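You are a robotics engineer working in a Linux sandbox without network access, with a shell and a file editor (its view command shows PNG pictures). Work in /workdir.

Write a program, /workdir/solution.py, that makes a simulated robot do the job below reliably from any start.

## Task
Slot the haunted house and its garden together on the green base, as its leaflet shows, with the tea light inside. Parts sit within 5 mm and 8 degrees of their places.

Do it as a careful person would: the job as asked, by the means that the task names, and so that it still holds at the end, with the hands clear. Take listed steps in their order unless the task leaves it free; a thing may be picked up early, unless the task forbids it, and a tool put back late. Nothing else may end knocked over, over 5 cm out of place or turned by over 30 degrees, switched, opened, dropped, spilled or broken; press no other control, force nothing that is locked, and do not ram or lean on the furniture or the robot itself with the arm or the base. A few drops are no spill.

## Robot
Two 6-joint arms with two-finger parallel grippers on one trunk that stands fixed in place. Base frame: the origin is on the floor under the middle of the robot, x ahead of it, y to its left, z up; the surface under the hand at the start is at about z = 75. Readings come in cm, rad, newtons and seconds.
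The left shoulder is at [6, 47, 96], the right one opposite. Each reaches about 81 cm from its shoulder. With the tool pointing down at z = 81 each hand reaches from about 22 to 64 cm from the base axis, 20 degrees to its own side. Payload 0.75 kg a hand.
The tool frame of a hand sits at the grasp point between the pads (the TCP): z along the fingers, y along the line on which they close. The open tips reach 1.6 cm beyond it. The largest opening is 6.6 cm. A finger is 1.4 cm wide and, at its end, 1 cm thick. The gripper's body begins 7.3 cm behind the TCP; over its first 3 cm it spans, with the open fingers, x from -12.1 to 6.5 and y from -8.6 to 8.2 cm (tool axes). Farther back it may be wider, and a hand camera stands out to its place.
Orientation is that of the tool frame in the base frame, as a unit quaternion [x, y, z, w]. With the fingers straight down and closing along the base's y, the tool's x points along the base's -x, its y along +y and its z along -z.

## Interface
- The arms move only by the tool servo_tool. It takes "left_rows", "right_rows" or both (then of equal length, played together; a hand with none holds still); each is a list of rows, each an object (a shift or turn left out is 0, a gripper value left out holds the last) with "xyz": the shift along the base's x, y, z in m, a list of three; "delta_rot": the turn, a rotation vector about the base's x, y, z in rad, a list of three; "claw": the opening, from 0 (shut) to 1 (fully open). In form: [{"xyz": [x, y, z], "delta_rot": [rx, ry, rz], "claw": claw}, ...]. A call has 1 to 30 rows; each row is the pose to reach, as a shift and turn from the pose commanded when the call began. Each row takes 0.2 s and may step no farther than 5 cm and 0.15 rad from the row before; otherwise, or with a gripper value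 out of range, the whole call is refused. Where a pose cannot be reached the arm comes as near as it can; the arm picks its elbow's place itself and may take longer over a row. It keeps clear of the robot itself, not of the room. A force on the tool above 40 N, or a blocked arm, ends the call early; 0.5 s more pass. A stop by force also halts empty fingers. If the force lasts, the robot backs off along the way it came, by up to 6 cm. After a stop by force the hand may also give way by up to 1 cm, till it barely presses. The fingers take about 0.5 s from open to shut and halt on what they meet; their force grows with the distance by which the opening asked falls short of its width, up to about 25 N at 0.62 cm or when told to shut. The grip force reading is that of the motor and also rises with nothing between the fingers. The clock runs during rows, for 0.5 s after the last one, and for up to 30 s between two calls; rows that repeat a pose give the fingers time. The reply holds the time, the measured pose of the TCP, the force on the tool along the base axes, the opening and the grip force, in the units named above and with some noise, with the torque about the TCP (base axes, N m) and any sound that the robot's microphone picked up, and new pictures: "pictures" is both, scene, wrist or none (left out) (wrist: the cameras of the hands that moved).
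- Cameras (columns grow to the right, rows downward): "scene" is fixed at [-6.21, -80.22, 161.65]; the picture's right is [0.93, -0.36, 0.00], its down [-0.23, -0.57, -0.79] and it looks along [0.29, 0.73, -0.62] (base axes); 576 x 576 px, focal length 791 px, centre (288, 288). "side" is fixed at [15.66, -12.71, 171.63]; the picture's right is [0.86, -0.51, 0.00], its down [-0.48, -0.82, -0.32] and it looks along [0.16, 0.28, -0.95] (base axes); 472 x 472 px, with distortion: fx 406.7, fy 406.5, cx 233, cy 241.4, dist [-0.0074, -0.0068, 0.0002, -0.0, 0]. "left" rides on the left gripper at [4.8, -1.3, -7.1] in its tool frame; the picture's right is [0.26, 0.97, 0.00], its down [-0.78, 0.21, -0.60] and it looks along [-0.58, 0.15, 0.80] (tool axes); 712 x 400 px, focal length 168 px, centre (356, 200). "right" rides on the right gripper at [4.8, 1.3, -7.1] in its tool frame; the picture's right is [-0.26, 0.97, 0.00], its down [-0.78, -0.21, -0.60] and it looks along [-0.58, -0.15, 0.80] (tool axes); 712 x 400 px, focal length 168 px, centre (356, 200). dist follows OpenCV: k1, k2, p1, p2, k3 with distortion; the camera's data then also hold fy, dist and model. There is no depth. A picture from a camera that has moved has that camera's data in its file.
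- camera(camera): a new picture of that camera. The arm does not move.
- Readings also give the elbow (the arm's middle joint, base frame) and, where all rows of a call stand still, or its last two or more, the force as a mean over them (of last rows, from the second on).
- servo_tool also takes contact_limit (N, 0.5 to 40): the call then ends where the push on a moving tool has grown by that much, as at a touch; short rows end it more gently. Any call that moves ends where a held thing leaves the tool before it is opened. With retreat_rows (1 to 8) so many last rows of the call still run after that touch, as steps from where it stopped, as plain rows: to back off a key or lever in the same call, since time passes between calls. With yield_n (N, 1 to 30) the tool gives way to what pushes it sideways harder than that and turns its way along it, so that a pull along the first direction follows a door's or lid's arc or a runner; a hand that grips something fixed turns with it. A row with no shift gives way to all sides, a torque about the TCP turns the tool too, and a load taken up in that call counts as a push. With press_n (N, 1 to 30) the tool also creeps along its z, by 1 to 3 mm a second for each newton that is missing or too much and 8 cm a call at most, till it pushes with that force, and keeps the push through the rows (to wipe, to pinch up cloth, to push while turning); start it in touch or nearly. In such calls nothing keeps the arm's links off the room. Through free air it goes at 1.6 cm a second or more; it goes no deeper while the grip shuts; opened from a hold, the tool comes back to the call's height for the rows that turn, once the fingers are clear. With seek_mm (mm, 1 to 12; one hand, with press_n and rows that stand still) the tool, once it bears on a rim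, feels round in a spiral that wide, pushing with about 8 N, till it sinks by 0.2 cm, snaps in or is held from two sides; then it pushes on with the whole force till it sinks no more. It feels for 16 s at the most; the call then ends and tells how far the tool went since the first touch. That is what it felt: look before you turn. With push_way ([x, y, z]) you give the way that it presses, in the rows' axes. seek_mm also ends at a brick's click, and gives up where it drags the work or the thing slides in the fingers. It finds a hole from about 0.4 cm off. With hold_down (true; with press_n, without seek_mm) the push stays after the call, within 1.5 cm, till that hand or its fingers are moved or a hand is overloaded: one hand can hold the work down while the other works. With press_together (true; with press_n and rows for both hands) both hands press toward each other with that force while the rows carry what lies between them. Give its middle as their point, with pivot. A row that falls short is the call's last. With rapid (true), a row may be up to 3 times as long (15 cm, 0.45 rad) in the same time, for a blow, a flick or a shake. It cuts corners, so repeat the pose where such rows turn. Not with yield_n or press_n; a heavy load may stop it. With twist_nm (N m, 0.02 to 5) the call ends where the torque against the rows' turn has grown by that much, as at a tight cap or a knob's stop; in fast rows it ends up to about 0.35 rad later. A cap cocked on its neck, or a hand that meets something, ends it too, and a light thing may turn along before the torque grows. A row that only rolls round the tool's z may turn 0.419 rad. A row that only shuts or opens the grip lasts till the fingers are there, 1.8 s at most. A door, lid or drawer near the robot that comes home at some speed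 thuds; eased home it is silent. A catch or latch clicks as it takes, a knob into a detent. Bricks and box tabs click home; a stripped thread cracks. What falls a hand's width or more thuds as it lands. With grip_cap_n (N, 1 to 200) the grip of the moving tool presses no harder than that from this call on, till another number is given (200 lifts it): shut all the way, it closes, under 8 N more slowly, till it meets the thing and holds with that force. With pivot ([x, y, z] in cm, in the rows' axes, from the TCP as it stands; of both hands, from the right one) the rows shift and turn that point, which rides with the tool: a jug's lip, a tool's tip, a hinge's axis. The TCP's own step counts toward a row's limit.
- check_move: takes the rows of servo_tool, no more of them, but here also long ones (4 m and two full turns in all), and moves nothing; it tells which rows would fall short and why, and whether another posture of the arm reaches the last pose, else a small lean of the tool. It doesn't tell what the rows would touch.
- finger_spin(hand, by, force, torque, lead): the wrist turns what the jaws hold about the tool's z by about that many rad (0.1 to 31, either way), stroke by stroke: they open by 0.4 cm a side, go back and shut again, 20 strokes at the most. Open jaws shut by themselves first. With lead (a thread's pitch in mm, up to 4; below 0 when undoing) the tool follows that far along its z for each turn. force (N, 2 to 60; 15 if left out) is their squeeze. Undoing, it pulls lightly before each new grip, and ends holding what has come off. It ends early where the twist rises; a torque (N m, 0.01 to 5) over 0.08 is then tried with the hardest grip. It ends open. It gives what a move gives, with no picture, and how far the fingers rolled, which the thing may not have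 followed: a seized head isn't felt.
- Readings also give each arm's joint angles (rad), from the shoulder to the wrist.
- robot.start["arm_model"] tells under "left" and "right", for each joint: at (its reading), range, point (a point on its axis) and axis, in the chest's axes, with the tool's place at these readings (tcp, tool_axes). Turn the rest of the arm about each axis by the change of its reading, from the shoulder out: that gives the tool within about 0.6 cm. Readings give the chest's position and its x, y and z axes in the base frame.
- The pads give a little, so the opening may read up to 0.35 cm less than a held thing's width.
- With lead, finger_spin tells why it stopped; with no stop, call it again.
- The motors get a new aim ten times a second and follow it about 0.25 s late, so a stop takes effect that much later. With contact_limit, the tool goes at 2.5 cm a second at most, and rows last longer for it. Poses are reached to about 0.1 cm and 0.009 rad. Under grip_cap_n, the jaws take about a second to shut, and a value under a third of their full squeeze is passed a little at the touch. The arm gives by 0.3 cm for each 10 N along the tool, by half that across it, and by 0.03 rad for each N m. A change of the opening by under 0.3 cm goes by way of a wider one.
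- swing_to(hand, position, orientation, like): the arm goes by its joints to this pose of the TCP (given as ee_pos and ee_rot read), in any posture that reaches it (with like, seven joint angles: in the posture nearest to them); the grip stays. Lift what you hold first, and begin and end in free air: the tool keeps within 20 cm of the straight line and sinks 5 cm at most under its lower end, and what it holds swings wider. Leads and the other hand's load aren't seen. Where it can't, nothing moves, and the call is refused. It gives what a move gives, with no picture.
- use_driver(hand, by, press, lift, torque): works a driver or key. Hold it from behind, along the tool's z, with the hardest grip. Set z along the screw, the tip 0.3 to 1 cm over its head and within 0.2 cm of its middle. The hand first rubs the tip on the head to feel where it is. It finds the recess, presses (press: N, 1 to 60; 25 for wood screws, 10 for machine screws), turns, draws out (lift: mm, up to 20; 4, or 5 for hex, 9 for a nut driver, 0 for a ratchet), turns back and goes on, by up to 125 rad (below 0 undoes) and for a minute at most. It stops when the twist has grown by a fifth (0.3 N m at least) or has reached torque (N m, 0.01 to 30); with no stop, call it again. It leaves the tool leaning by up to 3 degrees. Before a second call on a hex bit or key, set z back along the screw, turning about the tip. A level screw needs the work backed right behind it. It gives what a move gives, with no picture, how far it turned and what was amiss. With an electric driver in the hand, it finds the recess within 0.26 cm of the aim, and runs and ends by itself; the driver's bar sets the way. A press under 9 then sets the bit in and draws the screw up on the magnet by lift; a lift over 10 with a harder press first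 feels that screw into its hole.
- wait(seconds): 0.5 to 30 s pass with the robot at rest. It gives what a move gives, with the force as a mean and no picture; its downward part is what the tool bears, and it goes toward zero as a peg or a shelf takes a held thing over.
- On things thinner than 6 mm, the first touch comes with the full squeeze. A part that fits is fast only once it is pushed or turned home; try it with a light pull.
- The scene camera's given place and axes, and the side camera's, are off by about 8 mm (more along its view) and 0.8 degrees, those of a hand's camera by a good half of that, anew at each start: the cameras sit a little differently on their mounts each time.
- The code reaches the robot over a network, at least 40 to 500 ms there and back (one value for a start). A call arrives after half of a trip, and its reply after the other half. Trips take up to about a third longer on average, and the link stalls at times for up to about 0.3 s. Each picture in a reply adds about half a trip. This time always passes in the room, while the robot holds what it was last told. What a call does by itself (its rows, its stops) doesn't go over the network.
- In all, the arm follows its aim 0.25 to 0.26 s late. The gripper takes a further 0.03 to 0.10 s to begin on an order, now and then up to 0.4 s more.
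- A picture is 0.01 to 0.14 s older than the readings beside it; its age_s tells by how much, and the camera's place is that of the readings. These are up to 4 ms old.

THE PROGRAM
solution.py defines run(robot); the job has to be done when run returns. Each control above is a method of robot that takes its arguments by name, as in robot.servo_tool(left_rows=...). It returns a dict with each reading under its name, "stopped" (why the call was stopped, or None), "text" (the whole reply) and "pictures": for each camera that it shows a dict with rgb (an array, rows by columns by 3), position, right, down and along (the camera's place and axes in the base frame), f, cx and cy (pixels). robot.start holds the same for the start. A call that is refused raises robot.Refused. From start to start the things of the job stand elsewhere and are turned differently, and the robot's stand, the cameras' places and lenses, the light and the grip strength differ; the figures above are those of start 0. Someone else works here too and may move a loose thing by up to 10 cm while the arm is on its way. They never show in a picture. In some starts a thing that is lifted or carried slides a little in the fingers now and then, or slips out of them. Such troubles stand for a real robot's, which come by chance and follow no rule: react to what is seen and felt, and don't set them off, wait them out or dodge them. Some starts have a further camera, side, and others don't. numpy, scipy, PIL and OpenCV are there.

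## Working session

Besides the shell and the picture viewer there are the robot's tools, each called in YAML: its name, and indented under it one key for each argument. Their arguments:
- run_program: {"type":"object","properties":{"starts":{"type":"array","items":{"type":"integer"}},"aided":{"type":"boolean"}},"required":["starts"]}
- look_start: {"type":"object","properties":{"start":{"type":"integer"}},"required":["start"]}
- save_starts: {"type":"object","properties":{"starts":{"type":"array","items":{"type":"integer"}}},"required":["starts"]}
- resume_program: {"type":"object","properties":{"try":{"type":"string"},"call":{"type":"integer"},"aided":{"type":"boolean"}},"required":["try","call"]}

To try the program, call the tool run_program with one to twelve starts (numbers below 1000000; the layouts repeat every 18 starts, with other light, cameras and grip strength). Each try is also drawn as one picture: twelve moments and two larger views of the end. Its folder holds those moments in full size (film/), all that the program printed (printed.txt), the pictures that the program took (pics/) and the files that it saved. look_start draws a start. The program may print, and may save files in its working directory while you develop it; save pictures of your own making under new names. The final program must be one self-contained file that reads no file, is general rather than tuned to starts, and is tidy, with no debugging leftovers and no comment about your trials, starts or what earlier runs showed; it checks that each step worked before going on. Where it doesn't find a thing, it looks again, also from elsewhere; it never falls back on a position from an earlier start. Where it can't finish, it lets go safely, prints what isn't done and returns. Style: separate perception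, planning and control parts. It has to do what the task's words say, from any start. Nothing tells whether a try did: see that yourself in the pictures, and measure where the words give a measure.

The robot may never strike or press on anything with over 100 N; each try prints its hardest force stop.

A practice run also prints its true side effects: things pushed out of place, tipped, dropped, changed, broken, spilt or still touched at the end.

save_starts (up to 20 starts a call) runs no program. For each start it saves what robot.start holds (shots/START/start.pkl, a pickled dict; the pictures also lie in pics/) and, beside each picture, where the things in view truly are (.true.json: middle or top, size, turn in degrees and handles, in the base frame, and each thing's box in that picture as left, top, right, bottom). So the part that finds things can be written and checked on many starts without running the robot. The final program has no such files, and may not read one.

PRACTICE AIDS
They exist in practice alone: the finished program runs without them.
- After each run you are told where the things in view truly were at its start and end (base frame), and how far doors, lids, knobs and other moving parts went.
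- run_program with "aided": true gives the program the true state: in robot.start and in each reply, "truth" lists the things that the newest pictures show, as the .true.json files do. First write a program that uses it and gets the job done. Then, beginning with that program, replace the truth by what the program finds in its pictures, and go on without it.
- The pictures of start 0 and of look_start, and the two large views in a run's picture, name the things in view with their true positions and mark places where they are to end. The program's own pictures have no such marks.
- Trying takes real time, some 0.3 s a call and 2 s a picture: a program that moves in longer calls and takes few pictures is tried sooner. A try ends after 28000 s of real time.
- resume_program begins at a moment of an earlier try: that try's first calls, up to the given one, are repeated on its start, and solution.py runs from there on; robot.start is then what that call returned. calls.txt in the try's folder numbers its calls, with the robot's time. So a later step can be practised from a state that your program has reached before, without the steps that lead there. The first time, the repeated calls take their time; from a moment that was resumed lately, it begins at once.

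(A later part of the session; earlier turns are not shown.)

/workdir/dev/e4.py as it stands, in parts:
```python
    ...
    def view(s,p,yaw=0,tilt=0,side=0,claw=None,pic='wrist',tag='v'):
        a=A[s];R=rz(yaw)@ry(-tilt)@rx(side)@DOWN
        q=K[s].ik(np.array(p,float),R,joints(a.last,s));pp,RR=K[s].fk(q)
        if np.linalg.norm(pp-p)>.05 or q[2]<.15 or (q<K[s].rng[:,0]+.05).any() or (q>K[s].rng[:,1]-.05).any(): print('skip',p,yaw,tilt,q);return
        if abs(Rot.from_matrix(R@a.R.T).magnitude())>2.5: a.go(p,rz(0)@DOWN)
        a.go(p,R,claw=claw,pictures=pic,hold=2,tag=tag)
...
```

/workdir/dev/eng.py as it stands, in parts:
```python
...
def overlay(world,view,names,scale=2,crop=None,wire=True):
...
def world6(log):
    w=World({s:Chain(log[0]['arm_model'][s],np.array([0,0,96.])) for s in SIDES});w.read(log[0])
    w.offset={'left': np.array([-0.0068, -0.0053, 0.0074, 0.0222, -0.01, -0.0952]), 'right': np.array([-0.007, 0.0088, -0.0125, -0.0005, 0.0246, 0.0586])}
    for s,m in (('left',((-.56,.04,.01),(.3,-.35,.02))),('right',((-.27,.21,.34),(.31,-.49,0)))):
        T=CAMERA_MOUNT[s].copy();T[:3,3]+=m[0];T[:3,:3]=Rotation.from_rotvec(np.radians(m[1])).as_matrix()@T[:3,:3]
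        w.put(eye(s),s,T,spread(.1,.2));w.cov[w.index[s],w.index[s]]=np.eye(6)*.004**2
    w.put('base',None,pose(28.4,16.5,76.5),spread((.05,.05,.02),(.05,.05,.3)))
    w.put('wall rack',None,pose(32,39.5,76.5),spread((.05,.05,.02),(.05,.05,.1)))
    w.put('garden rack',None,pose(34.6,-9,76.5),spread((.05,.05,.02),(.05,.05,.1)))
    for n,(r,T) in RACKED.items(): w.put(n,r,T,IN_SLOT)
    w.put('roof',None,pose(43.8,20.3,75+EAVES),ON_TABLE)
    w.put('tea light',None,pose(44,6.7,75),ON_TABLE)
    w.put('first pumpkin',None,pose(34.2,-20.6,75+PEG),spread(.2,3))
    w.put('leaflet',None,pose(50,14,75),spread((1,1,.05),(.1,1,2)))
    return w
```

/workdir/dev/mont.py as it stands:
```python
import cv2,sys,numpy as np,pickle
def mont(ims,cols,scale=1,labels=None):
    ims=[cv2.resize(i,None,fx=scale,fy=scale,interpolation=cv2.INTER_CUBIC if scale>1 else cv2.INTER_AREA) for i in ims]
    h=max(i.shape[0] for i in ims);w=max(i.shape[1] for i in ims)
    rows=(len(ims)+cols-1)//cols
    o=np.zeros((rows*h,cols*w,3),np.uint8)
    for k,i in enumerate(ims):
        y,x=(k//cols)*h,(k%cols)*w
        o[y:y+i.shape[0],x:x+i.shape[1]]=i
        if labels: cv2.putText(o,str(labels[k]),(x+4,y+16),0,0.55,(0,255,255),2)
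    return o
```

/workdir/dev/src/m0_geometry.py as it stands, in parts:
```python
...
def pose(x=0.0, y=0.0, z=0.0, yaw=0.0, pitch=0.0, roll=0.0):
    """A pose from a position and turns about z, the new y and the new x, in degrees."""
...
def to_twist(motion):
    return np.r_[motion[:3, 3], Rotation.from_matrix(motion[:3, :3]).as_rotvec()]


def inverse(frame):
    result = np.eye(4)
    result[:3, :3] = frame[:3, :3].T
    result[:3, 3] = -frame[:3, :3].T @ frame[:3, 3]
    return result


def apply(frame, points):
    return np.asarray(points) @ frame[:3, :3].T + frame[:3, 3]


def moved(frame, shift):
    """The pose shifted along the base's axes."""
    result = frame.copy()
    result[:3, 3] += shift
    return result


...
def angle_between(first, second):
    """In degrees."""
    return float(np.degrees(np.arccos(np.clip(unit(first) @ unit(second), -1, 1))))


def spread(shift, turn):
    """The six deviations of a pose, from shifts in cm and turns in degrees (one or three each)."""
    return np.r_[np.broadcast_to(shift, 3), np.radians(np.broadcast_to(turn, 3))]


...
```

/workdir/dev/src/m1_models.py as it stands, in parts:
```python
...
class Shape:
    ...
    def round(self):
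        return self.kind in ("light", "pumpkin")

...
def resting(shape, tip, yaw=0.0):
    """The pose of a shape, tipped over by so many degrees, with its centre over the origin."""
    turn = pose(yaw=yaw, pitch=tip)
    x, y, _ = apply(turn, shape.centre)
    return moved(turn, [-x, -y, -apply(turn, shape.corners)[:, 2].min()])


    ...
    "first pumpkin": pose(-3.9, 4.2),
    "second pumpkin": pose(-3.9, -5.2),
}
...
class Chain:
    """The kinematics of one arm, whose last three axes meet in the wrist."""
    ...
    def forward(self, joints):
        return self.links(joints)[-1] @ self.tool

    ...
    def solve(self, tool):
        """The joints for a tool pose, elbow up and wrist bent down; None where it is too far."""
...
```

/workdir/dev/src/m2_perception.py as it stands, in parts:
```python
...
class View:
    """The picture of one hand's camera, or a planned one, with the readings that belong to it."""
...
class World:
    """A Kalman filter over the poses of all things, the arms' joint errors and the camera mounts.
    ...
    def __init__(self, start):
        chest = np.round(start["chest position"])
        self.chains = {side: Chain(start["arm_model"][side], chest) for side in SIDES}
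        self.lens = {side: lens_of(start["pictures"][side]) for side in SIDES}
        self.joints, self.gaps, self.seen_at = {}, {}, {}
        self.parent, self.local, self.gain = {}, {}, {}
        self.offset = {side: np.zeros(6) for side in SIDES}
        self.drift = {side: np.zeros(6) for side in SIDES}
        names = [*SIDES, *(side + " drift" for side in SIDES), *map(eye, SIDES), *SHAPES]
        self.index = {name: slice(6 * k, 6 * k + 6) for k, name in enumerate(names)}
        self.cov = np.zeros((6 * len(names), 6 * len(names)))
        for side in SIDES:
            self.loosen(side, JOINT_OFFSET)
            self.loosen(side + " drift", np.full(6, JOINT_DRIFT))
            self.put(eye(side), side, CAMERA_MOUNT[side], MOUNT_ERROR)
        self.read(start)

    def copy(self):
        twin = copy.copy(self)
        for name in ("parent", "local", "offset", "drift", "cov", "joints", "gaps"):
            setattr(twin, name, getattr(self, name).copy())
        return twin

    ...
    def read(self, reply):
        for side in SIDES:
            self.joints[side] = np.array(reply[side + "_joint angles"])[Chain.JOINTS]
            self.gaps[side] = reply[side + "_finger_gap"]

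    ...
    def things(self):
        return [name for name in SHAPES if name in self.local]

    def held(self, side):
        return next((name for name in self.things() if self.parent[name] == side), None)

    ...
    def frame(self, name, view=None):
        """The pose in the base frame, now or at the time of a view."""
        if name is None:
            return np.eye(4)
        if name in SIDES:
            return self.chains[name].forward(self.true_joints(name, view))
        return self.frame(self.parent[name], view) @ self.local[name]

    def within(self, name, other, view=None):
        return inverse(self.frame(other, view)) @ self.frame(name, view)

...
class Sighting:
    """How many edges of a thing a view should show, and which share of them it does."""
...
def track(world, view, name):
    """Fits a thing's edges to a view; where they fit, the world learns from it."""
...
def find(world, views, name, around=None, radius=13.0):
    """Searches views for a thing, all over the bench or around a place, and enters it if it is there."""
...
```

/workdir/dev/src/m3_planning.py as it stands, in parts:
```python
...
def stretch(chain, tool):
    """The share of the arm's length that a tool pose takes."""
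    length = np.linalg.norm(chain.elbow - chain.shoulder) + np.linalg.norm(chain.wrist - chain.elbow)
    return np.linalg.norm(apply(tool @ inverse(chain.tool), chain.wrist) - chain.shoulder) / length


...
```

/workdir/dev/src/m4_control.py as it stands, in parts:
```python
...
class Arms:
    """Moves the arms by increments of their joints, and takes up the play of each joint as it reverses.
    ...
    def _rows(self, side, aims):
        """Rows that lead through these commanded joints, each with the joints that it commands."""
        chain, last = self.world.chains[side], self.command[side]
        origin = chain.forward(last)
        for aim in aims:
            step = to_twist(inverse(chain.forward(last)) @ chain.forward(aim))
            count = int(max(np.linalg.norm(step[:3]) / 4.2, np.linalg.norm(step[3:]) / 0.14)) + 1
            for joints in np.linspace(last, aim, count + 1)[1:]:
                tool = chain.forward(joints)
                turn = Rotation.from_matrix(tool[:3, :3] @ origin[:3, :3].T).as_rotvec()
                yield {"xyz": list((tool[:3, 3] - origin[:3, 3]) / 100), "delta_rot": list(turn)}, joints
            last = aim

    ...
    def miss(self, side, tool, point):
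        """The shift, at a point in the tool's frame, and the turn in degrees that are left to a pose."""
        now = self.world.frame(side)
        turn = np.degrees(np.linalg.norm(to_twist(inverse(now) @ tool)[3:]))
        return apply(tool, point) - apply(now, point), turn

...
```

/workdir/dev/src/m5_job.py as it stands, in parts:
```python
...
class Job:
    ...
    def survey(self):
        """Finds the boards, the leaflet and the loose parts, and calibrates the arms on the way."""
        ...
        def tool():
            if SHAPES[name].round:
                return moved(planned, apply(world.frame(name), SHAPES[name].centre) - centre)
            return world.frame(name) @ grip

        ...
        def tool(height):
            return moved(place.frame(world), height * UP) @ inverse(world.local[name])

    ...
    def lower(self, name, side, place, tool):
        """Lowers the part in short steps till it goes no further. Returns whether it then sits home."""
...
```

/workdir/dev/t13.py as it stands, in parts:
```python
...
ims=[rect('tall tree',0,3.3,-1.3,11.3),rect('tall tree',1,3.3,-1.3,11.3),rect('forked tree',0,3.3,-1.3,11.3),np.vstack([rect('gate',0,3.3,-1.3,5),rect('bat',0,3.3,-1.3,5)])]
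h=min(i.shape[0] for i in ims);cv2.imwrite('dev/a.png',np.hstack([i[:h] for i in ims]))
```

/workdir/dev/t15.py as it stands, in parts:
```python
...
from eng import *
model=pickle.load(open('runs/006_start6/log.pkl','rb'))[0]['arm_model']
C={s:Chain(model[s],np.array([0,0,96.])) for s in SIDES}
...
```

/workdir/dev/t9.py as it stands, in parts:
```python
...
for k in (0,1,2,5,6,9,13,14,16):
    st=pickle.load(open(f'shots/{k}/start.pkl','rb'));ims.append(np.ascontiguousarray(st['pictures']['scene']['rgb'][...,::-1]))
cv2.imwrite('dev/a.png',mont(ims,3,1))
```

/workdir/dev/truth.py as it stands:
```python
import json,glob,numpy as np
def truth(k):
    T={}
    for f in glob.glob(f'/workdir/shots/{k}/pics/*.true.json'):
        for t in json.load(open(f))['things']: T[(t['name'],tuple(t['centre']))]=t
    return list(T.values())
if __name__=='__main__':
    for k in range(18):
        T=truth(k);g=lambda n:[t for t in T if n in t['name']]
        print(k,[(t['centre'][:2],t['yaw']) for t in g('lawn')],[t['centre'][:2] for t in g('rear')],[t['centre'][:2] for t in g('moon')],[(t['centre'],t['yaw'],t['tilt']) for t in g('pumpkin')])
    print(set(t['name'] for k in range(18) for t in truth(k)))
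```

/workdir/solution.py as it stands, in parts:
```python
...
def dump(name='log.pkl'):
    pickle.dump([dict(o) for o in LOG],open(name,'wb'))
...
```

View /workdir/start0/pics/000_scene.png

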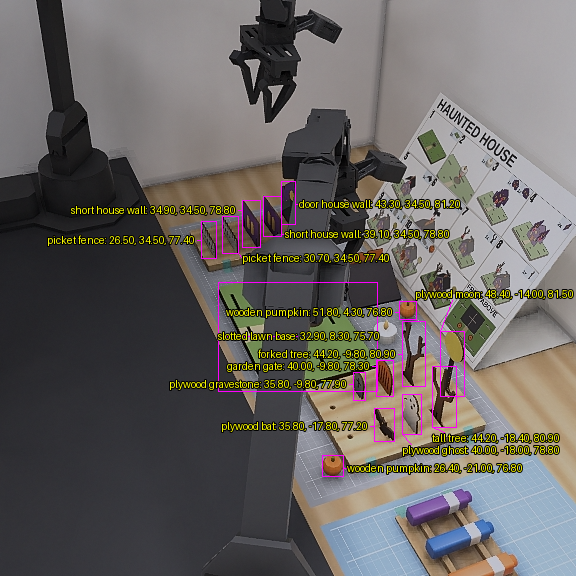

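```bash
cd /workdir; python3 dev/truth.py; cat > dev/t14.py <<'EOF'
import sys;sys.path.insert(0,'dev')
from eng import *
from truth import truth
model=pickle.load(open('runs/006_start6/log.pkl','rb'))[0]['arm_model']
def yaw(T): return np.degrees(np.arctan2(T[1,0],T[0,0]))
ims=[]
for k in map(int,sys.argv[1:]):
    st=pickle.load(open(f'shots/{k}/start.pkl','rb'));T=truth(k);g=lambda n:[t for t in T if n in t['name']]
    st['arm_model']=model
    w=World(st);w.age()
    V=[View(w,s,st['pictures'][s]) for s in SIDES]
    print('start',k,g('lawn')[0]['centre'],g('lawn')[0]['yaw']+90,np.array(g('rear')[0]['centre'])-[10.5,0,0],np.array(g('moon')[0]['centre'])-[8.8,0,0],[(t['centre'],t['tilt']) for t in g('pump')])
    for v in V: track(w,v,v.side)
    for n in ['base','wall rack','garden rack','roof','tea light','first pumpkin','second pumpkin']:
        t=time.time()
        r=find(w,V,n)
        if n in w.local: F=w.frame(n);print('  ',n,r,apply(F,SHAPES[n].centre),'yaw %.1f tilt %.0f'%(yaw(F),angle_between(F[:3,2],UP)),'%.1fs'%(time.time()-t))
        else: print('  ',n,r,'%.1fs'%(time.time()-t))
        if n=='garden rack' and n in w.local: w.put('leaflet',None,w.frame(n)@pose(15.8,23.8,-1.5),spread((1,1,.05),(.1,1,2)))
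    ims+=[overlay(w,v,w.things(),1) for v in V]
cv2.imwrite('dev/a.png',mont(ims,4,.68))
EOF
timeout 550 python3 dev/t14.py 0 1 2 3 4 5
```

```text
0 [([32.9, 8.3], -92.0)] [[47.5, 34.5]] [[48.4, -14.0]] [([51.8, 4.3, 76.8], -88.0, 0), ([26.4, -21.0, 76.8], 132.0, 0)]
1 [([42.5, 10.5], -97.0)] [[57.5, 34.5]] [[58.4, -14.0]] [([31.2, -24.6, 76.3], 67.0, 48), ([54.1, -24.5, 76.8], -38.0, 0)]
2 [([37.9, 10.9], -84.0)] [[52.5, 34.5]] [[53.4, -14.0]] [([56.2, -25.8, 76.8], -94.0, 0), ([29.0, -15.8, 76.8], 98.0, 0)]
3 [([32.7, 16.2], -88.0)] [[47.5, 39.5]] [[48.4, -9.0]] [([24.1, -15.5, 76.8], -108.0, 0), ([47.6, -19.3, 76.3], 131.0, 48)]
4 [([37.5, 14.0], -86.0)] [[52.5, 39.5]] [[53.4, -9.0]] [([60.2, -10.7, 76.8], -122.0, 0), ([56.4, 0.5, 76.8], 57.0, 0)]
5 [([42.6, 12.0], -90.0)] [[57.5, 34.5]] [[58.4, -14.0]] [([65.3, -23.5, 76.4], -99.0, 47), ([63.6, -8.0, 76.3], -96.0, 104)]
6 [([28.4, 16.5], -90.0)] [[42.5, 39.5]] [[43.4, -9.0]] [([19.9, -4.2, 76.3], 129.0, 48), ([34.2, -20.6, 76.8], 35.0, 0)]
7 [([37.3, 11.3], -84.0)] [[52.5, 34.5]] [[53.4, -14.0]] [([56.9, -24.1, 76.8], 4.0, 0), ([29.4, -14.9, 76.4], -94.0, 116)]
8 [([31.6, 10.4], -93.0)] [[47.5, 34.5]] [[48.4, -14.0]] [([24.5, -12.8, 76.8], 52.0, 0), ([56.2, -15.9, 76.3], -75.0, 48)]
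9 [([37.6, 12.9], -95.0)] [[52.5, 34.5]] [[53.4, -14.0]] [([36.5, -23.7, 76.8], -168.0, 0), ([30.9, -10.6, 76.8], -56.0, 0)]
10 [([32.2, 11.8], -95.0)] [[47.5, 34.5]] [[48.4, -14.0]] [([28.1, -25.5, 76.3], 158.0, 48), ([24.9, -16.0, 76.8], 86.0, 0)]
11 [([33.2, 10.8], -92.0)] [[47.5, 34.5]] [[48.4, -14.0]] [([34.7, -23.6, 76.8], 166.0, 0), ([47.9, 3.9, 76.8], 13.0, 0)]
12 [([37.1, 15.4], -89.0)] [[52.5, 39.5]] [[53.4, -9.0]] [([29.0, -3.6, 76.8], 111.0, 0), ([29.1, -13.7, 76.8], 129.0, 0)]
13 [([31.8, 18.9], -88.0)] [[47.5, 39.5]] [[48.4, -9.0]] [([27.1, -1.8, 76.8], 121.0, 0), ([26.5, -13.3, 76.8], -136.0, 0)]
14 [([41.3, 11.5], -91.0)] [[57.5, 34.5]] [[58.4, -14.0]] [([53.3, -24.8, 76.8], -154.0, 0), ([33.6, -14.9, 76.8], 108.0, 0)]
15 [([31.5, 13.3], -90.0)] [[47.5, 34.5]] [[48.4, -14.0]] [([48.2, -26.0, 76.8], 152.0, 0), ([39.8, -25.9, 76.8], 125.0, 0)]
16 [([43.7, 9.0], -89.0)] [[57.5, 34.5]] [[58.4, -14.0]] [([34.3, -9.9, 76.8], -151.0, 0), ([32.4, -17.7, 76.8], -64.0, 0)]
17 [([38.4, 11.5], -90.0)] [[52.5, 34.5]] [[53.4, -14.0]] [([57.3, -20.6, 76.8], -59.0, 0), ([29.1, -12.5, 76.8], -85.0, 0)]
{'garden gate', 'rear house wall', 'wooden pumpkin', 'plywood bat', 'slotted lawn base', 'tall tree', 'plywood gravestone', 'plywood ghost', 'forked tree', 'picket fence', 'door house wall', 'short house wall', 'plywood moon'}
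start 0 [32.9, 8.3, 75.7] -2.0 [37.  34.5 81.2] [ 39.6 -14.   81.5] [([51.8, 4.3, 76.8], 0), ([26.4, -21.0, 76.8], 0)]
   base True [33.41  7.91 75.75] yaw 0.6 tilt 0 2.0s
   wall rack True [37.06 34.93 75.74] yaw 0.7 tilt 0 1.4s
   garden rack True [ 40.42 -13.63  75.75] yaw 1.0 tilt 0 1.8s
   roof False 1.4s
   tea light True [46.76  1.75 77.  ] yaw -2.0 tilt 0 0.6s
   first pumpkin True [ 27.55 -21.27  76.59] yaw 76.4 tilt 48 1.0s
   second pumpkin True [52.8   4.98 76.4 ] yaw -179.7 tilt 48 1.0s
start 1 [42.5, 10.5, 75.7] -7.0 [47.  34.5 81.2] [ 49.6 -14.   81.5] [([31.2, -24.6, 76.3], 48), ([54.1, -24.5, 76.8], 0)]
   base True [42.27 10.34 75.75] yaw -7.3 tilt 0 2.0s
   wall rack True [46.77 34.72 75.74] yaw 1.1 tilt 0 1.7s
   garden rack True [ 50.29 -13.71  75.75] yaw 1.2 tilt 0 1.5s
   roof False 1.1s
   tea light False 0.7s
   first pumpkin True [ 55.31 -24.48  76.59] yaw 118.1 tilt 47 1.0s
   second pumpkin True [ 32.24 -24.84  76.37] yaw 55.3 tilt 48 1.0s
start 2 [37.9, 10.9, 75.7] 6.0 [42.  34.5 81.2] [ 44.6 -14.   81.5] [([56.2, -25.8, 76.8], 0), ([29.0, -15.8, 76.8], 0)]
   base True [38.84 10.55 75.75] yaw 6.2 tilt 0 1.8s
   wall rack True [42.73 34.12 75.75] yaw 0.9 tilt 0 1.1s
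   garden rack True [ 45.99 -14.34  75.75] yaw 1.1 tilt 0 1.4s
   roof True [55.13 14.84 78.55] yaw -88.8 tilt 0 1.5s
   tea light True [53.1  1.9 77. ] yaw 1.2 tilt 0 0.6s
   first pumpkin True [ 30.23 -16.64  76.39] yaw 99.7 tilt 48 1.0s
   second pumpkin False 1.2s
start 3 [32.7, 16.2, 75.7] 2.0 [37.  39.5 81.2] [39.6 -9.  81.5] [([24.1, -15.5, 76.8], 0), ([47.6, -19.3, 76.3], 48)]
   base True [32.53 16.86 75.75] yaw -1.4 tilt 0 2.2s
   wall rack True [38.06 39.9  75.75] yaw -3.6 tilt 0 1.2s
   garden rack True [37.56 -8.55 75.75] yaw -3.0 tilt 0 1.9s
   roof False 1.3s
   tea light True [44.77  5.5  77.01] yaw -5.6 tilt 0 0.6s
   first pumpkin True [ 21.61 -14.68  76.4 ] yaw 77.4 tilt 48 0.9s
   second pumpkin False 1.0s
start 4 [37.5, 14.0, 75.7] 4.0 [42.  39.5 81.2] [44.6 -9.  81.5] [([60.2, -10.7, 76.8], 0), ([56.4, 0.5, 76.8], 0)]
   base True [37.4  14.24 75.75] yaw 3.8 tilt 0 1.9s
   wall rack True [41.92 39.68 75.75] yaw -0.3 tilt 0 1.5s
   garden rack True [44.49 -8.82 75.74] yaw -0.2 tilt 0 1.8s
   roof False 1.1s
   tea light False 0.9s
   first pumpkin True [56.95  0.63 76.34] yaw 178.3 tilt 48 1.0s
   second pumpkin False 1.0s
start 5 [42.6, 12.0, 75.7] 0.0 [47.  34.5 81.2] [ 49.6 -14.   81.5] [([65.3, -23.5, 76.4], 47), ([63.6, -8.0, 76.3], 104)]
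   base True [40.63 12.39 75.75] yaw -6.9 tilt 0 1.4s
   wall rack True [47.76 34.13 75.75] yaw -8.4 tilt 0 1.2s
   garden rack False 1.2s
   roof False 1.0s
   tea light False 0.6s
   first pumpkin False 1.0s
   second pumpkin False 1.0s
```

```bash
cd /workdir; cat > dev/fake.py <<'EOF'
"""kinematic stand-in: no pictures; the world is its own truth"""
import sys;sys.path.insert(0,'dev')
import eng
from eng import *
from truth import truth
model=pickle.load(open('runs/006_start6/log.pkl','rb'))[0]['arm_model']
class Fake:
    class Refused(Exception): pass
    def __init__(s,k):
        s.start=pickle.load(open(f'shots/{k}/start.pkl','rb'));s.start['arm_model']=model
        s.ch={a:Chain(model[a],np.array([0,0,96.])) for a in SIDES}
        s.q={a:np.array(s.start[a+'_joint angles'])[Chain.JOINTS] for a in SIDES};s.c={a:s.q[a].copy() for a in SIDES}
        s.gap={a:6.6 for a in SIDES};s.calls=0;s.rows=0;s.pics=0;s.job=None;s.minclear=9;s.floor=None
    def servo_tool(s,pictures=None,contact_limit=None,**rows):
        s.calls+=1;w=s.job.world
        for key,rs in rows.items():
            a=key[:-5];T0=s.ch[a].forward(s.c[a]);last=T0;assert 1<=len(rs)<=30;s.rows+=len(rs)
            for r in rs:
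                T=moved(T0,100*np.array(r['xyz']));T[:3,:3]=Rotation.from_rotvec(r.get('delta_rot',[0,0,0])).as_matrix()@T0[:3,:3]
                st=to_twist(inverse(last)@T);assert np.linalg.norm(st[:3])<5 and np.linalg.norm(st[3:])<.15,st;last=T
                c=s.ch[a].solve(T);assert c is not None
                if np.abs(c-s.c[a]).max()>.5: print('   JUMP',a,c,s.c[a])
                s.c[a]=c;q=np.clip(s.q[a],c-DEAD_BAND,c+DEAD_BAND)
                n=w.held(a)
                if n and s.floor is not None and (s.ch[a].forward(q)@w.local[n])[2,3]<s.floor-.05: pass
                else: s.q[a]=q
                if 'claw' in r: s.gap[a]=r['claw']*6.6 if r['claw']>0 else s.width
            if pictures: s.pics+=1
        rep={'stopped':None,'pictures':{a:None for a in SIDES}}
        for a in SIDES: rep[a+'_joint angles']=np.insert(s.q[a],2,0);rep[a+'_finger_gap']=s.gap[a]
        return rep
def layout(k):
    T=truth(k);g=lambda n:[t for t in T if n in t['name']];L={}
    l=g('lawn')[0];L['base']=pose(*l['centre'][:2],76.5,yaw=l['yaw']+90)
    L['wall rack']=pose(g('rear')[0]['centre'][0]-10.5,g('rear')[0]['centre'][1],76.5);L['garden rack']=G=pose(g('moon')[0]['centre'][0]-8.8,g('moon')[0]['centre'][1],76.5)
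    L['roof']=pose(l['centre'][0]+16,l['centre'][1]+4,75+EAVES,yaw=90+l['yaw']+90)
    L['tea light']=pose(G[0,3]+8,G[1,3]+15,75)
    for n,p in zip(('first pumpkin','second pumpkin'),g('pump')):
        tip=0 if p['tilt']<10 else 48 if p['tilt']<80 else 110
        L[n]=moved(resting(SHAPES[n],tip,p['yaw']),[*p['centre'][:2],75])
    return L
def main(k):
    R=Fake(k);J=Job(R);R.job=J;L=layout(k);w=J.world
    eng.track=lambda *a:Sighting(50,1)
    def find(world,views,name,around=None,radius=13):
        lay(world,name,L[name]);return True
    eng.find=find
    put0=Job.put;take0=Job.take
    def put(name,side,place):
        R.floor=place.frame(w)[2,3];print(f'   put {name} {side}',place.parent,place.final,'' if place.final else place.local[:3,3])
        try: put0(J,name,side,place)
        finally: R.floor=None
        L[name]=w.frame(name)
    def take(name,tr):
        R.width=SHAPES[name].width;T=tr.source@tr.grip
        print(f'   take {name} {tr.side} lean {angle_between(T[:3,2],-UP):.0f} stretch {stretch(w.chains[tr.side],T):.2f}',w.chains[tr.side].solve(T),'pinch',apply(tr.grip,TIP))
        take0(J,name,tr)
    J.put=put;J.take=take
    t=time.time();J.survey()
    for n in STEPS:
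        t1=time.time();c=R.calls,R.rows,R.pics
        ok=J.fit(n);print(k,n,ok,'cpu %.1f'%(time.time()-t1),'calls',R.calls-c[0],'rows',R.rows-c[1],'pics',R.pics-c[2],flush=True)
    print('TOTAL',k,time.time()-t,R.calls,R.rows,R.pics)
if __name__=='__main__':
    for k in sys.argv[1:]: main(int(k))
EOF
timeout 550 python3 dev/fake.py 6
```

```text
   take tea light left lean 0 stretch 0.91 [ 0.84  0.93  1.03 -0.    1.18 -0.2 ] pinch [0.  0.  1.1]
   put tea light left base True 
6 tea light True cpu 3.4 calls 21 rows 87 pics 11
   take door wall left lean 0 stretch 0.57 [ 0.24  0.13  2.11 -0.    0.9  -1.33] pinch [0.  0.  8.2]
   put door wall left base True 
6 door wall True cpu 0.8 calls 21 rows 73 pics 11
   take rear wall left lean 0 stretch 0.64 [ 0.21  0.24  1.95 -0.    0.95 -1.36] pinch [0.  0.  8.2]
   put rear wall left base True 
6 rear wall True cpu 0.8 calls 21 rows 75 pics 11
   take first side wall left lean 0 stretch 0.49 [ 0.27  0.14  2.31 -0.    0.69 -1.3 ] pinch [0.  0.  4.7]
   put first side wall left base True 
6 first side wall True cpu 1.2 calls 28 rows 149 pics 11
   take second side wall left lean 0 stretch 0.43 [ 0.32  0.04  2.46 -0.    0.65 -1.25] pinch [0.  0.  4.7]
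   put second side wall left base True 
6 second side wall True cpu 0.8 calls 27 rows 108 pics 11
   take roof left lean 0 stretch 0.78 [0.6  0.58 1.54 0.   1.02 0.6 ] pinch [0.   0.   0.74]
   put roof left base True 
6 roof True cpu 1.3 calls 23 rows 106 pics 11
   take bat right lean 36 stretch 0.53 [ 0.69  0.41  2.22  1.42  0.48 -2.17] pinch [0.   1.25 1.6 ]
   put bat right base True 
6 bat True cpu 7.4 calls 23 rows 117 pics 11
   take forked tree left lean 18 stretch 0.93 [ 0.94  0.93  0.94  0.21  1.03 -0.72] pinch [0.  0.  3.4]
   put forked tree left base True 
6 forked tree True cpu 1.0 calls 26 rows 149 pics 11
   take tall tree left lean 45 stretch 0.92 [0.93 0.93 0.99 0.73 0.68 2.05] pinch [0.  0.  8.4]
   put tall tree left base True 
6 tall tree True cpu 2.1 calls 29 rows 134 pics 11
   take gravestone left lean 18 stretch 0.86 [ 1.07  0.78  1.28  0.2   0.82 -0.62] pinch [0. 0. 2.]
   put gravestone left base True 
6 gravestone True cpu 1.2 calls 24 rows 145 pics 11
   take ghost right lean 9 stretch 0.71 [ 0.82  0.47  1.77  0.15  0.79 -0.85] pinch [0.  0.  3.6]
   put ghost right base True 
6 ghost True cpu 1.5 calls 23 rows 121 pics 11
   take moon right lean 18 stretch 0.82 [ 0.7   0.58  1.4   0.29  0.97 -1.01] pinch [0.  0.  8.6]
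   put moon right base True 
   take moon left lean 1 stretch 0.85 [ 0.96  0.61  1.31 -0.01  1.23 -0.61] pinch [0.  0.  8.6]
   put moon left base True 
6 moon True cpu 2.1 calls 45 rows 190 pics 22
gate: no grip was found for itTraceback (most recent call last):
  File "/workdir/dev/src/m5_job.py", line 344, in fit
    self.advance(name)
    ~~~~~~~~~~~~^^^^^^
  File "/workdir/dev/src/m5_job.py", line 314, in advance
    raise Setback("no grip was found for it")
eng.Setback: no grip was found for it

During handling of the above exception, another exception occurred:

Traceback (most recent call last):
  File "/workdir/dev/fake.py", line 65, in <module>
    for k in sys.argv[1:]: main(int(k))
                           ~~~~^^^^^^^^
  File "/workdir/dev/fake.py", line 62, in main
    ok=J.fit(n);print(k,n,ok,'cpu %.1f'%(time.time()-t1),'calls',R.calls-c[0],'rows',R.rows-c[1],'pics',R.pics-c[2],flush=True)
  File "/workdir/dev/src/m5_job.py", line 347, in fit
    self.recover(name)
    ~~~~~~~~~~~~^^^^^^
  File "/workdir/dev/src/m5_job.py", line 337, in recover
    self.search(name, last)
    ~~~~~~~~~~~^^^^^^^^^^^^
  File "/workdir/dev/src/m5_job.py", line 127, in search
    if not any(self.inspect(name, spot) for spot in spots):
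           ~~~^^^^^^^^^^^^^^^^^^^^^^^^^^^^^^^^^^^^^^^^^^^^
  File "/workdir/dev/src/m5_job.py", line 127, in <genexpr>
    if not any(self.inspect(name, spot) for spot in spots):
               ~~~~~~~~~~~~^^^^^^^^^^^^
  File "/workdir/dev/src/m5_job.py", line 117, in inspect
    return bool(views) and find(world, views, name, spot)
                           ~~~~^^^^^^^^^^^^^^^^^^^^^^^^^^
  File "/workdir/dev/fake.py", line 46, in find
    lay(world,name,L[name]);return True
                   ~^^^^^^
KeyError: 'gate'
```

```bash
cd /workdir; cat > dev/devblock.py <<'EOF'


# ---- development hooks ----
import os, pickle, time, json, traceback
np.set_printoptions(precision=2, suppress=True, linewidth=200)
_CFG = json.load(open('/workdir/dev/cfg.json'))
_S = dict(n=0, t=0, log=[], looks=[], truth=None, cpu=0)
def say(*a): print(f"[{_S['n']} {_S['t']:.0f}s]", *a, flush=True)
class _Robot:
    def __init__(s, robot): s.r = robot; s.start = robot.start; s.Refused = robot.Refused
    def __getattr__(s, name):
        def call(**k):
            rep = getattr(s.r, name)(**k); _S['n'] += 1; _S['t'] = rep.get('time_s', _S['t'])
            if rep.get('truth'): _S['truth'] = rep['truth']
            _S['log'].append(dict(n=_S['n'], name=name, args=k, **{a: b for a, b in rep.items() if a != 'pictures'}))
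            if rep.get('stopped'): say('   STOP', str(rep['stopped'])[:110])
            t = rep.get('text', '')
            for line in t.split('\n'):
                if 'sound' in line.lower() or 'short' in line.lower() or 'heard' in line.lower(): say('   TEXT', line[:200])
            return rep
        return call
def _snap(w):
    return {k: copy.copy(v) for k, v in w.__dict__.items()}
_track0 = track
def track(world, view, name):
    r = _track0(world, view, name)
    view.__dict__.setdefault('seen', {})[name] = (round(float(r.amount)), round(float(r.share), 2))
    return r
_pictures0 = Arms.pictures
def _pictures(self, sides):
    views = _pictures0(self, sides)
    _S['looks'].append(dict(n=_S['n'], before=_snap(self.world), views=[(v.side, cv2.imencode('.png', self.reply['pictures'][v.side]['rgb'])[1]) for v in views], truth=self.reply.get('truth')))
    return views
Arms.pictures = _pictures
def _rel(T): return f"{T[:3,3]} {np.degrees(to_twist(T)[3:])}"
_look0 = Job.look
def _look(self, *sides, focus=None):
    r = _look0(self, *sides, focus=focus); w = self.world; L = _S['looks'][-1]
    L.update(after=_snap(w), focus=focus, seen=[v.seen for v in self.views])
    with open('looks.pkl', 'ab') as f: pickle.dump(L, f)
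    _S['looks'].clear()
    msg = ' | '.join(f"{v.side[0]}: base {v.seen.get('base')}" + (f" F {v.seen.get(focus)}" if focus else '') for v in self.views)
    if focus and focus in w.local:
        msg += f"  {focus} in base {_rel(w.within(focus, 'base'))}"
        if w.parent[focus] in SIDES: msg += f" tip {apply(inverse(w.local[focus]), TIP)}"
    say('   look', msg)
    return r
Job.look = _look
def _wrap(cls, name, show=lambda *a, **k: '', after=None):
    f = getattr(cls, name, None)
    if f is None: return
    def g(self, *a, **k):
        if show: say(name, show(self, *a, **k))
        r = f(self, *a, **k)
        if after: say(' ', name, '->', after(self, r, *a, **k))
        return r
    setattr(cls, name, g)
exec(open('/workdir/dev/hooks.py').read())
def run(robot):
    R = _Robot(robot); job = Job(R); steps = list(STEPS); t0 = time.process_time()
    fit0 = job.fit
    def fit(name, *a, **k):
        if _CFG.get('only') and name not in _CFG['only']: return False
        pickle.dump(dict(world=_snap(job.world), command=job.arms.command, play=job.arms.play, extra={k: v for k, v in job.__dict__.items() if k not in ('world', 'arms', 'views', 'fit', 'survey')}), open(f"state_{_S['n']}.pkl", 'wb'))
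        say('=====', name); return fit0(name, *a, **k)
    job.fit = fit
    if _CFG.get('state'):
        st = pickle.load(open(_CFG['state'], 'rb')); job.world.__dict__.update(st['world']); job.world.read(robot.start)
        job.arms.command, job.arms.play = st['command'], st['play']; job.__dict__.update(st['extra']); job.survey = lambda: None
        _S['n'] = int(_CFG['state'].split('_')[-1][:-4])
    try: job.run()
    except Exception: traceback.print_exc(file=__import__('sys').stdout)
    finally:
        pickle.dump(_S['log'], open('log.pkl', 'wb')); say('cpu', time.process_time() - t0)
        pickle.dump(_snap(job.world), open('end.pkl', 'wb'))
EOF
cat > dev/hooks.py <<'EOF'
_wrap(Job, 'take', lambda s, n, t: f"{n} {t.side} lean {angle_between((t.source @ t.grip)[:3,2], -UP):.0f} pinch {apply(t.grip, TIP)} at {t.source[:3,3]} tilt {angle_between(t.source[:3,2], UP):.0f}")
_wrap(Job, 'put', lambda s, n, side, p: f"{n} {side} {p.parent} {p.final} {p.local[:3,3]}")
_wrap(Job, 'lower', lambda s, n, *a: n, lambda s, r, *a: r)
_wrap(Job, 'release', lambda s, n, *a: n)
_wrap(Job, 'search', lambda s, *a: a, lambda s, r, n, *a: _rel(s.world.frame(n)))
_wrap(Job, 'survey', lambda s: '', lambda s, r: '\n'.join(f"{n} {_rel(s.world.frame(n))}" for n in s.world.things() if n not in RACKED) + f"\n{ {k: np.degrees(v) for k, v in s.world.offset.items()} }")
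_wrap(Job, 'park', lambda s, a: a)
_wrap(Arms, 'grip', None, lambda s, r, side, gap: f"{gap:.2f} gap {s.world.gaps[side]} force {s.reply[side + '_gripper_force']}")
_wrap(Arms, 'settle', None, lambda s, r, side, tool, point=TIP, *a, **k: f"{r} {s.miss(side, tool, point)[0]} {s.miss(side, tool, point)[1]:.1f}")
_line0 = Arms.line
def _line(s, side, tool, pace=1.0, **k):
    a = s.world.frame(side); r = _line0(s, side, tool, pace, **k)
    if k: say(f"    line {r} asked {tool[:3,3] - a[:3,3]} got {s.world.frame(side)[:3,3] - a[:3,3]} force {s.reply[side + '_wrist_force']} gap {s.world.gaps[side]}")
    return r
Arms.line = _line
EOF
cat > dev/build.py <<'EOF'
"""build.py [dev] [only=a,b] [state=path]"""
import glob,sys,json
src=''.join(open(f).read() for f in sorted(glob.glob('/workdir/dev/src/m*.py')))
cfg=dict(a.split('=') for a in sys.argv[1:] if '=' in a)
if 'only' in cfg: cfg['only']=cfg['only'].split(',')
if 'dev' in sys.argv:
    src+=open('/workdir/dev/devblock.py').read().replace("json.load(open('/workdir/dev/cfg.json'))",repr(cfg)).replace("exec(open('/workdir/dev/hooks.py').read())",open('/workdir/dev/hooks.py').read())
compile(src,'solution.py','exec');open('/workdir/solution.py','w').write(src);print(len(src.split('\n')),'lines',cfg)
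EOF
python3 dev/build.py dev "only=tea light,door wall,rear wall,first side wall,second side wall,roof"
```

```text
2099 lines {'only': ['tea light', 'door wall', 'rear wall', 'first side wall', 'second side wall', 'roof']}
```

run_program:
  starts: [6]
  aided: true

```text
start 6: the program crashed; ended at 5 s after 3 calls; force stops 0; side effects: none; picture: runs/009_start6/film.png
truly, at the start (base frame, cm): slotted lawn base middle [28.4, 16.5, 75.7], turned -90.0 degrees; rear house wall middle [42.5, 39.5, 81.2], turned -90.0 degrees; door house wall middle [38.3, 39.5, 81.2], turned -90.0 degrees; short house wall middle [34.1, 39.5, 78.8], turned -90.0 degrees; short house wall middle [29.9, 39.5, 78.8], turned -90.0 degrees; plywood bat middle [30.8, -12.8, 77.2], turned -90.0 degrees; forked tree middle [39.2, -4.8, 80.9], turned -90.0 degrees; tall tree middle [39.2, -13.4, 80.9], turned -90.0 degrees; plywood moon middle [43.4, -9.0, 81.5], turned -90.0 degrees; plywood ghost middle [35.0, -13.0, 78.8], turned -90.0 degrees; plywood gravestone middle [30.8, -4.8, 77.9], turned -90.0 degrees; picket fence middle [25.7, 39.5, 77.4], turned -90.0 degrees; picket fence middle [21.5, 39.5, 77.4], turned -90.0 degrees; garden gate middle [35.0, -4.8, 78.3], turned -90.0 degrees; wooden pumpkin middle [19.9, -4.2, 76.3], turned 129.0 degrees; wooden pumpkin middle [34.2, -20.6, 76.8], turned 35.0 degrees
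truly, at the end (base frame, cm): slotted lawn base middle [28.4, 16.5, 75.7], turned -90.0 degrees; rear house wall middle [42.5, 39.5, 81.2], turned -90.0 degrees; door house wall middle [38.3, 39.5, 81.2], turned -90.0 degrees; short house wall middle [34.1, 39.5, 78.8], turned -90.0 degrees; short house wall middle [29.9, 39.5, 78.8], turned -90.0 degrees; plywood bat middle [30.8, -12.8, 77.2], turned -90.0 degrees; forked tree middle [39.2, -4.8, 80.9], turned -90.0 degrees; tall tree middle [39.2, -13.4, 80.9], turned -90.0 degrees; plywood moon middle [43.4, -9.0, 81.5], turned -90.0 degrees; plywood ghost middle [35.0, -13.0, 78.8], turned -90.0 degrees; plywood gravestone middle [30.8, -4.8, 77.9], turned -90.0 degrees; picket fence middle [25.7, 39.5, 77.4], turned -90.0 degrees; picket fence middle [21.5, 39.5, 77.4], turned -90.0 degrees; garden gate middle [35.0, -4.8, 78.3], turned -90.0 degrees; wooden pumpkin middle [19.9, -4.2, 76.3], turned 129.0 degrees; wooden pumpkin middle [34.2, -20.6, 76.8], turned 35.0 degrees
[0 0s] survey 
Traceback (most recent call last):
  File "solution.py", line 2094, in run
    try: job.run()
         ~~~~~~~^^
  File "solution.py", line 2000, in run
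    self.survey()
    ~~~~~~~~~~~^^
  File "solution.py", line 2062, in g
    r = f(self, *a, **k)
  File "solution.py", line 1734, in survey
    self.look(*SIDES)
    ~~~~~~~~~^^^^^^^^
  File "solution.py", line 2048, in _look
    with open('looks.pkl', 'ab') as f: pickle.dump(L, f)
                                       ~~~~~~~~~~~^^^^^^
_pickle.PicklingError: Can't pickle <class '<run_path>.Chain'>: import of module '<run_path>' failed
[3 5s] cpu 0.28014258400000014
Traceback (most recent call last):
  File "solution.py", line 2098, in run
    pickle.dump(_snap(job.world), open('end.pkl', 'wb'))
    ~~~~~~~~~~~^^^^^^^^^^^^^^^^^^^^^^^^^^^^^^^^^^^^^^^^^
_pickle.PicklingError: Can't pickle <class '<run_path>.Chain'>: import of module '<run_path>' failed
```

```bash
cd /workdir; sed -i "s/for k, v in w.__dict__.items()}/for k, v in w.__dict__.items() if k != 'chains'}/" dev/devblock.py; python3 dev/build.py dev "only=tea light,door wall,rear wall,first side wall,second side wall,roof"
```

```text
2099 lines {'only': ['tea light', 'door wall', 'rear wall', 'first side wall', 'second side wall', 'roof']}
```

run_program:
  starts: [6]
  aided: true

```text
start 6: the program ran to its end; ended at 402 s after 277 calls; force stops 0; side effects: none; picture: runs/010_start6/film.png
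truly, at the start (base frame, cm): slotted lawn base middle [28.4, 16.5, 75.7], turned -90.0 degrees; rear house wall middle [42.5, 39.5, 81.2], turned -90.0 degrees; door house wall middle [38.3, 39.5, 81.2], turned -90.0 degrees; short house wall middle [34.1, 39.5, 78.8], turned -90.0 degrees; short house wall middle [29.9, 39.5, 78.8], turned -90.0 degrees; plywood bat middle [30.8, -12.8, 77.2], turned -90.0 degrees; forked tree middle [39.2, -4.8, 80.9], turned -90.0 degrees; tall tree middle [39.2, -13.4, 80.9], turned -90.0 degrees; plywood moon middle [43.4, -9.0, 81.5], turned -90.0 degrees; plywood ghost middle [35.0, -13.0, 78.8], turned -90.0 degrees; plywood gravestone middle [30.8, -4.8, 77.9], turned -90.0 degrees; picket fence middle [25.7, 39.5, 77.4], turned -90.0 degrees; picket fence middle [21.5, 39.5, 77.4], turned -90.0 degrees; garden gate middle [35.0, -4.8, 78.3], turned -90.0 degrees; wooden pumpkin middle [19.9, -4.2, 76.3], turned 129.0 degrees; wooden pumpkin middle [34.2, -20.6, 76.8], turned 35.0 degrees
truly, at the end (base frame, cm): slotted lawn base middle [28.4, 16.4, 75.7], turned -90.0 degrees; rear house wall middle [34.7, 16.4, 81.2], turned -90.0 degrees; door house wall middle [28.3, 16.4, 81.2], turned -90.0 degrees; short house wall middle [31.5, 12.4, 79.8], turned 180.0 degrees; short house wall middle [31.5, 20.4, 79.8], turned 0.0 degrees; plywood bat middle [30.8, -12.8, 77.2], turned -90.0 degrees; forked tree middle [39.2, -4.8, 80.9], turned -90.0 degrees; tall tree middle [39.2, -13.4, 80.9], turned -90.0 degrees; plywood moon middle [43.4, -9.0, 81.5], turned -90.0 degrees; plywood ghost middle [35.0, -13.0, 78.8], turned -90.0 degrees; plywood gravestone middle [30.8, -4.8, 77.9], turned -90.0 degrees; picket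 fence middle [25.7, 39.5, 77.4], turned -90.0 degrees; picket fence middle [21.5, 39.5, 77.4], turned -90.0 degrees; garden gate middle [35.0, -4.8, 78.3], turned -90.0 degrees; wooden pumpkin middle [19.9, -4.2, 76.3], turned 129.0 degrees; wooden pumpkin middle [34.2, -20.6, 76.8], turned 35.0 degrees
 (61, 0.83) | l: base (211, 0.77) F (196, 0.85)  roof in base [ 3.   -0.22 15.36] [  0.29   0.18 -90.01] tip [ 0.01 -0.04  0.75]
[243 366s]   settle -> False [ 0.01  0.11 -0.09] 0.3
[244 367s]    look r: base (38, 0.58) F (60, 0.81) | l: base (252, 0.78) F (195, 0.85)  roof in base [ 3.   -0.14 12.68] [ -0.07  -0.3  -89.81] tip [ 0.01 -0.04  0.75]
[248 371s]   settle -> False [-0.    0.16  0.03] 0.3
[249 371s]    look r: base (39, 0.66) F (63, 0.81) | l: base (243, 0.81) F (198, 0.85)  roof in base [ 3.06 -0.29 12.54] [  0.08  -0.55 -90.41] tip [ 0.01 -0.04  0.75]
[253 375s]   settle -> False [-0.22  0.13 -0.11] 0.8
[254 376s]    look r: base (42, 0.65) F (60, 0.79) | l: base (242, 0.8) F (201, 0.85)  roof in base [ 3.22 -0.1  12.73] [ -0.45  -0.81 -89.91] tip [ 0.01 -0.04  0.74]
[258 380s]   settle -> False [-0.15  0.04  0.05] 0.4
[259 381s]    look r: base (41, 0.64) F (57, 0.81) | l: base (233, 0.8) F (200, 0.85)  roof in base [ 3.12 -0.13 12.54] [  0.39  -0.47 -89.82] tip [ 0.01 -0.03  0.74]
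[263 384s]   settle -> False [-0.22  0.01 -0.13] 0.5
[264 385s]    look r: base (27, 0.76) F (55, 0.82) | l: base (242, 0.81) F (199, 0.84)  roof in base [ 3.21 -0.03 12.73] [ -0.43  -0.38 -89.93] tip [ 0.01 -0.04  0.75]
[268 389s]   settle -> False [ 0.05 -0.07  0.01] 0.4
[268 389s] lower roof
[269 391s]     line True asked [ 0.06 -0.06 -1.2 ] got [ 0.1  -0.14 -1.12] force [0.0, -1.0, 0.9] gap 0.21
[270 392s]     line True asked [-0.05  0.08 -1.2 ] got [ 0.11  0.06 -0.98] force [0.8, -2.0, 10.4] gap 0.26
[271 393s]     line True asked [-0.16  0.02 -0.5 ] got [-0.06  0.01 -0.03] force [0.3, 1.0, 14.6] gap 0.26
[272 394s]    look r: base (35, 0.76) F (65, 0.78) | l: base (247, 0.82) F (203, 0.86)  roof in base [ 3.14 -0.01 10.43] [  0.08  -0.08 -89.98] tip [ 0.01 -0.03  0.75]
[272 394s]   lower -> True
[272 394s] release roof
[274 397s]   grip -> 1.40 gap 1.46 force 0.0
[276 399s]    look r: base (31, 0.78) F (66, 0.73) | l: base (257, 0.76) F (191, 0.79)  roof in base [ 3.06 -0.01 10.45] [  0.11  -0.13 -90.  ]
[276 399s] park left
[277 402s] park right
Traceback (most recent call last):
  File "solution.py", line 2094, in run
    try: job.run()
         ~~~~~~~^^
  File "solution.py", line 2004, in run
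    self.park(side)
    ~~~~~~~~~^^^^^^
  File "solution.py", line 2062, in g
    r = f(self, *a, **k)
  File "solution.py", line 1796, in park
    raise Setback("the arm could not make way")
<run_path>.Setback: the arm could not make way
[277 402s] cpu 62.608655547
```

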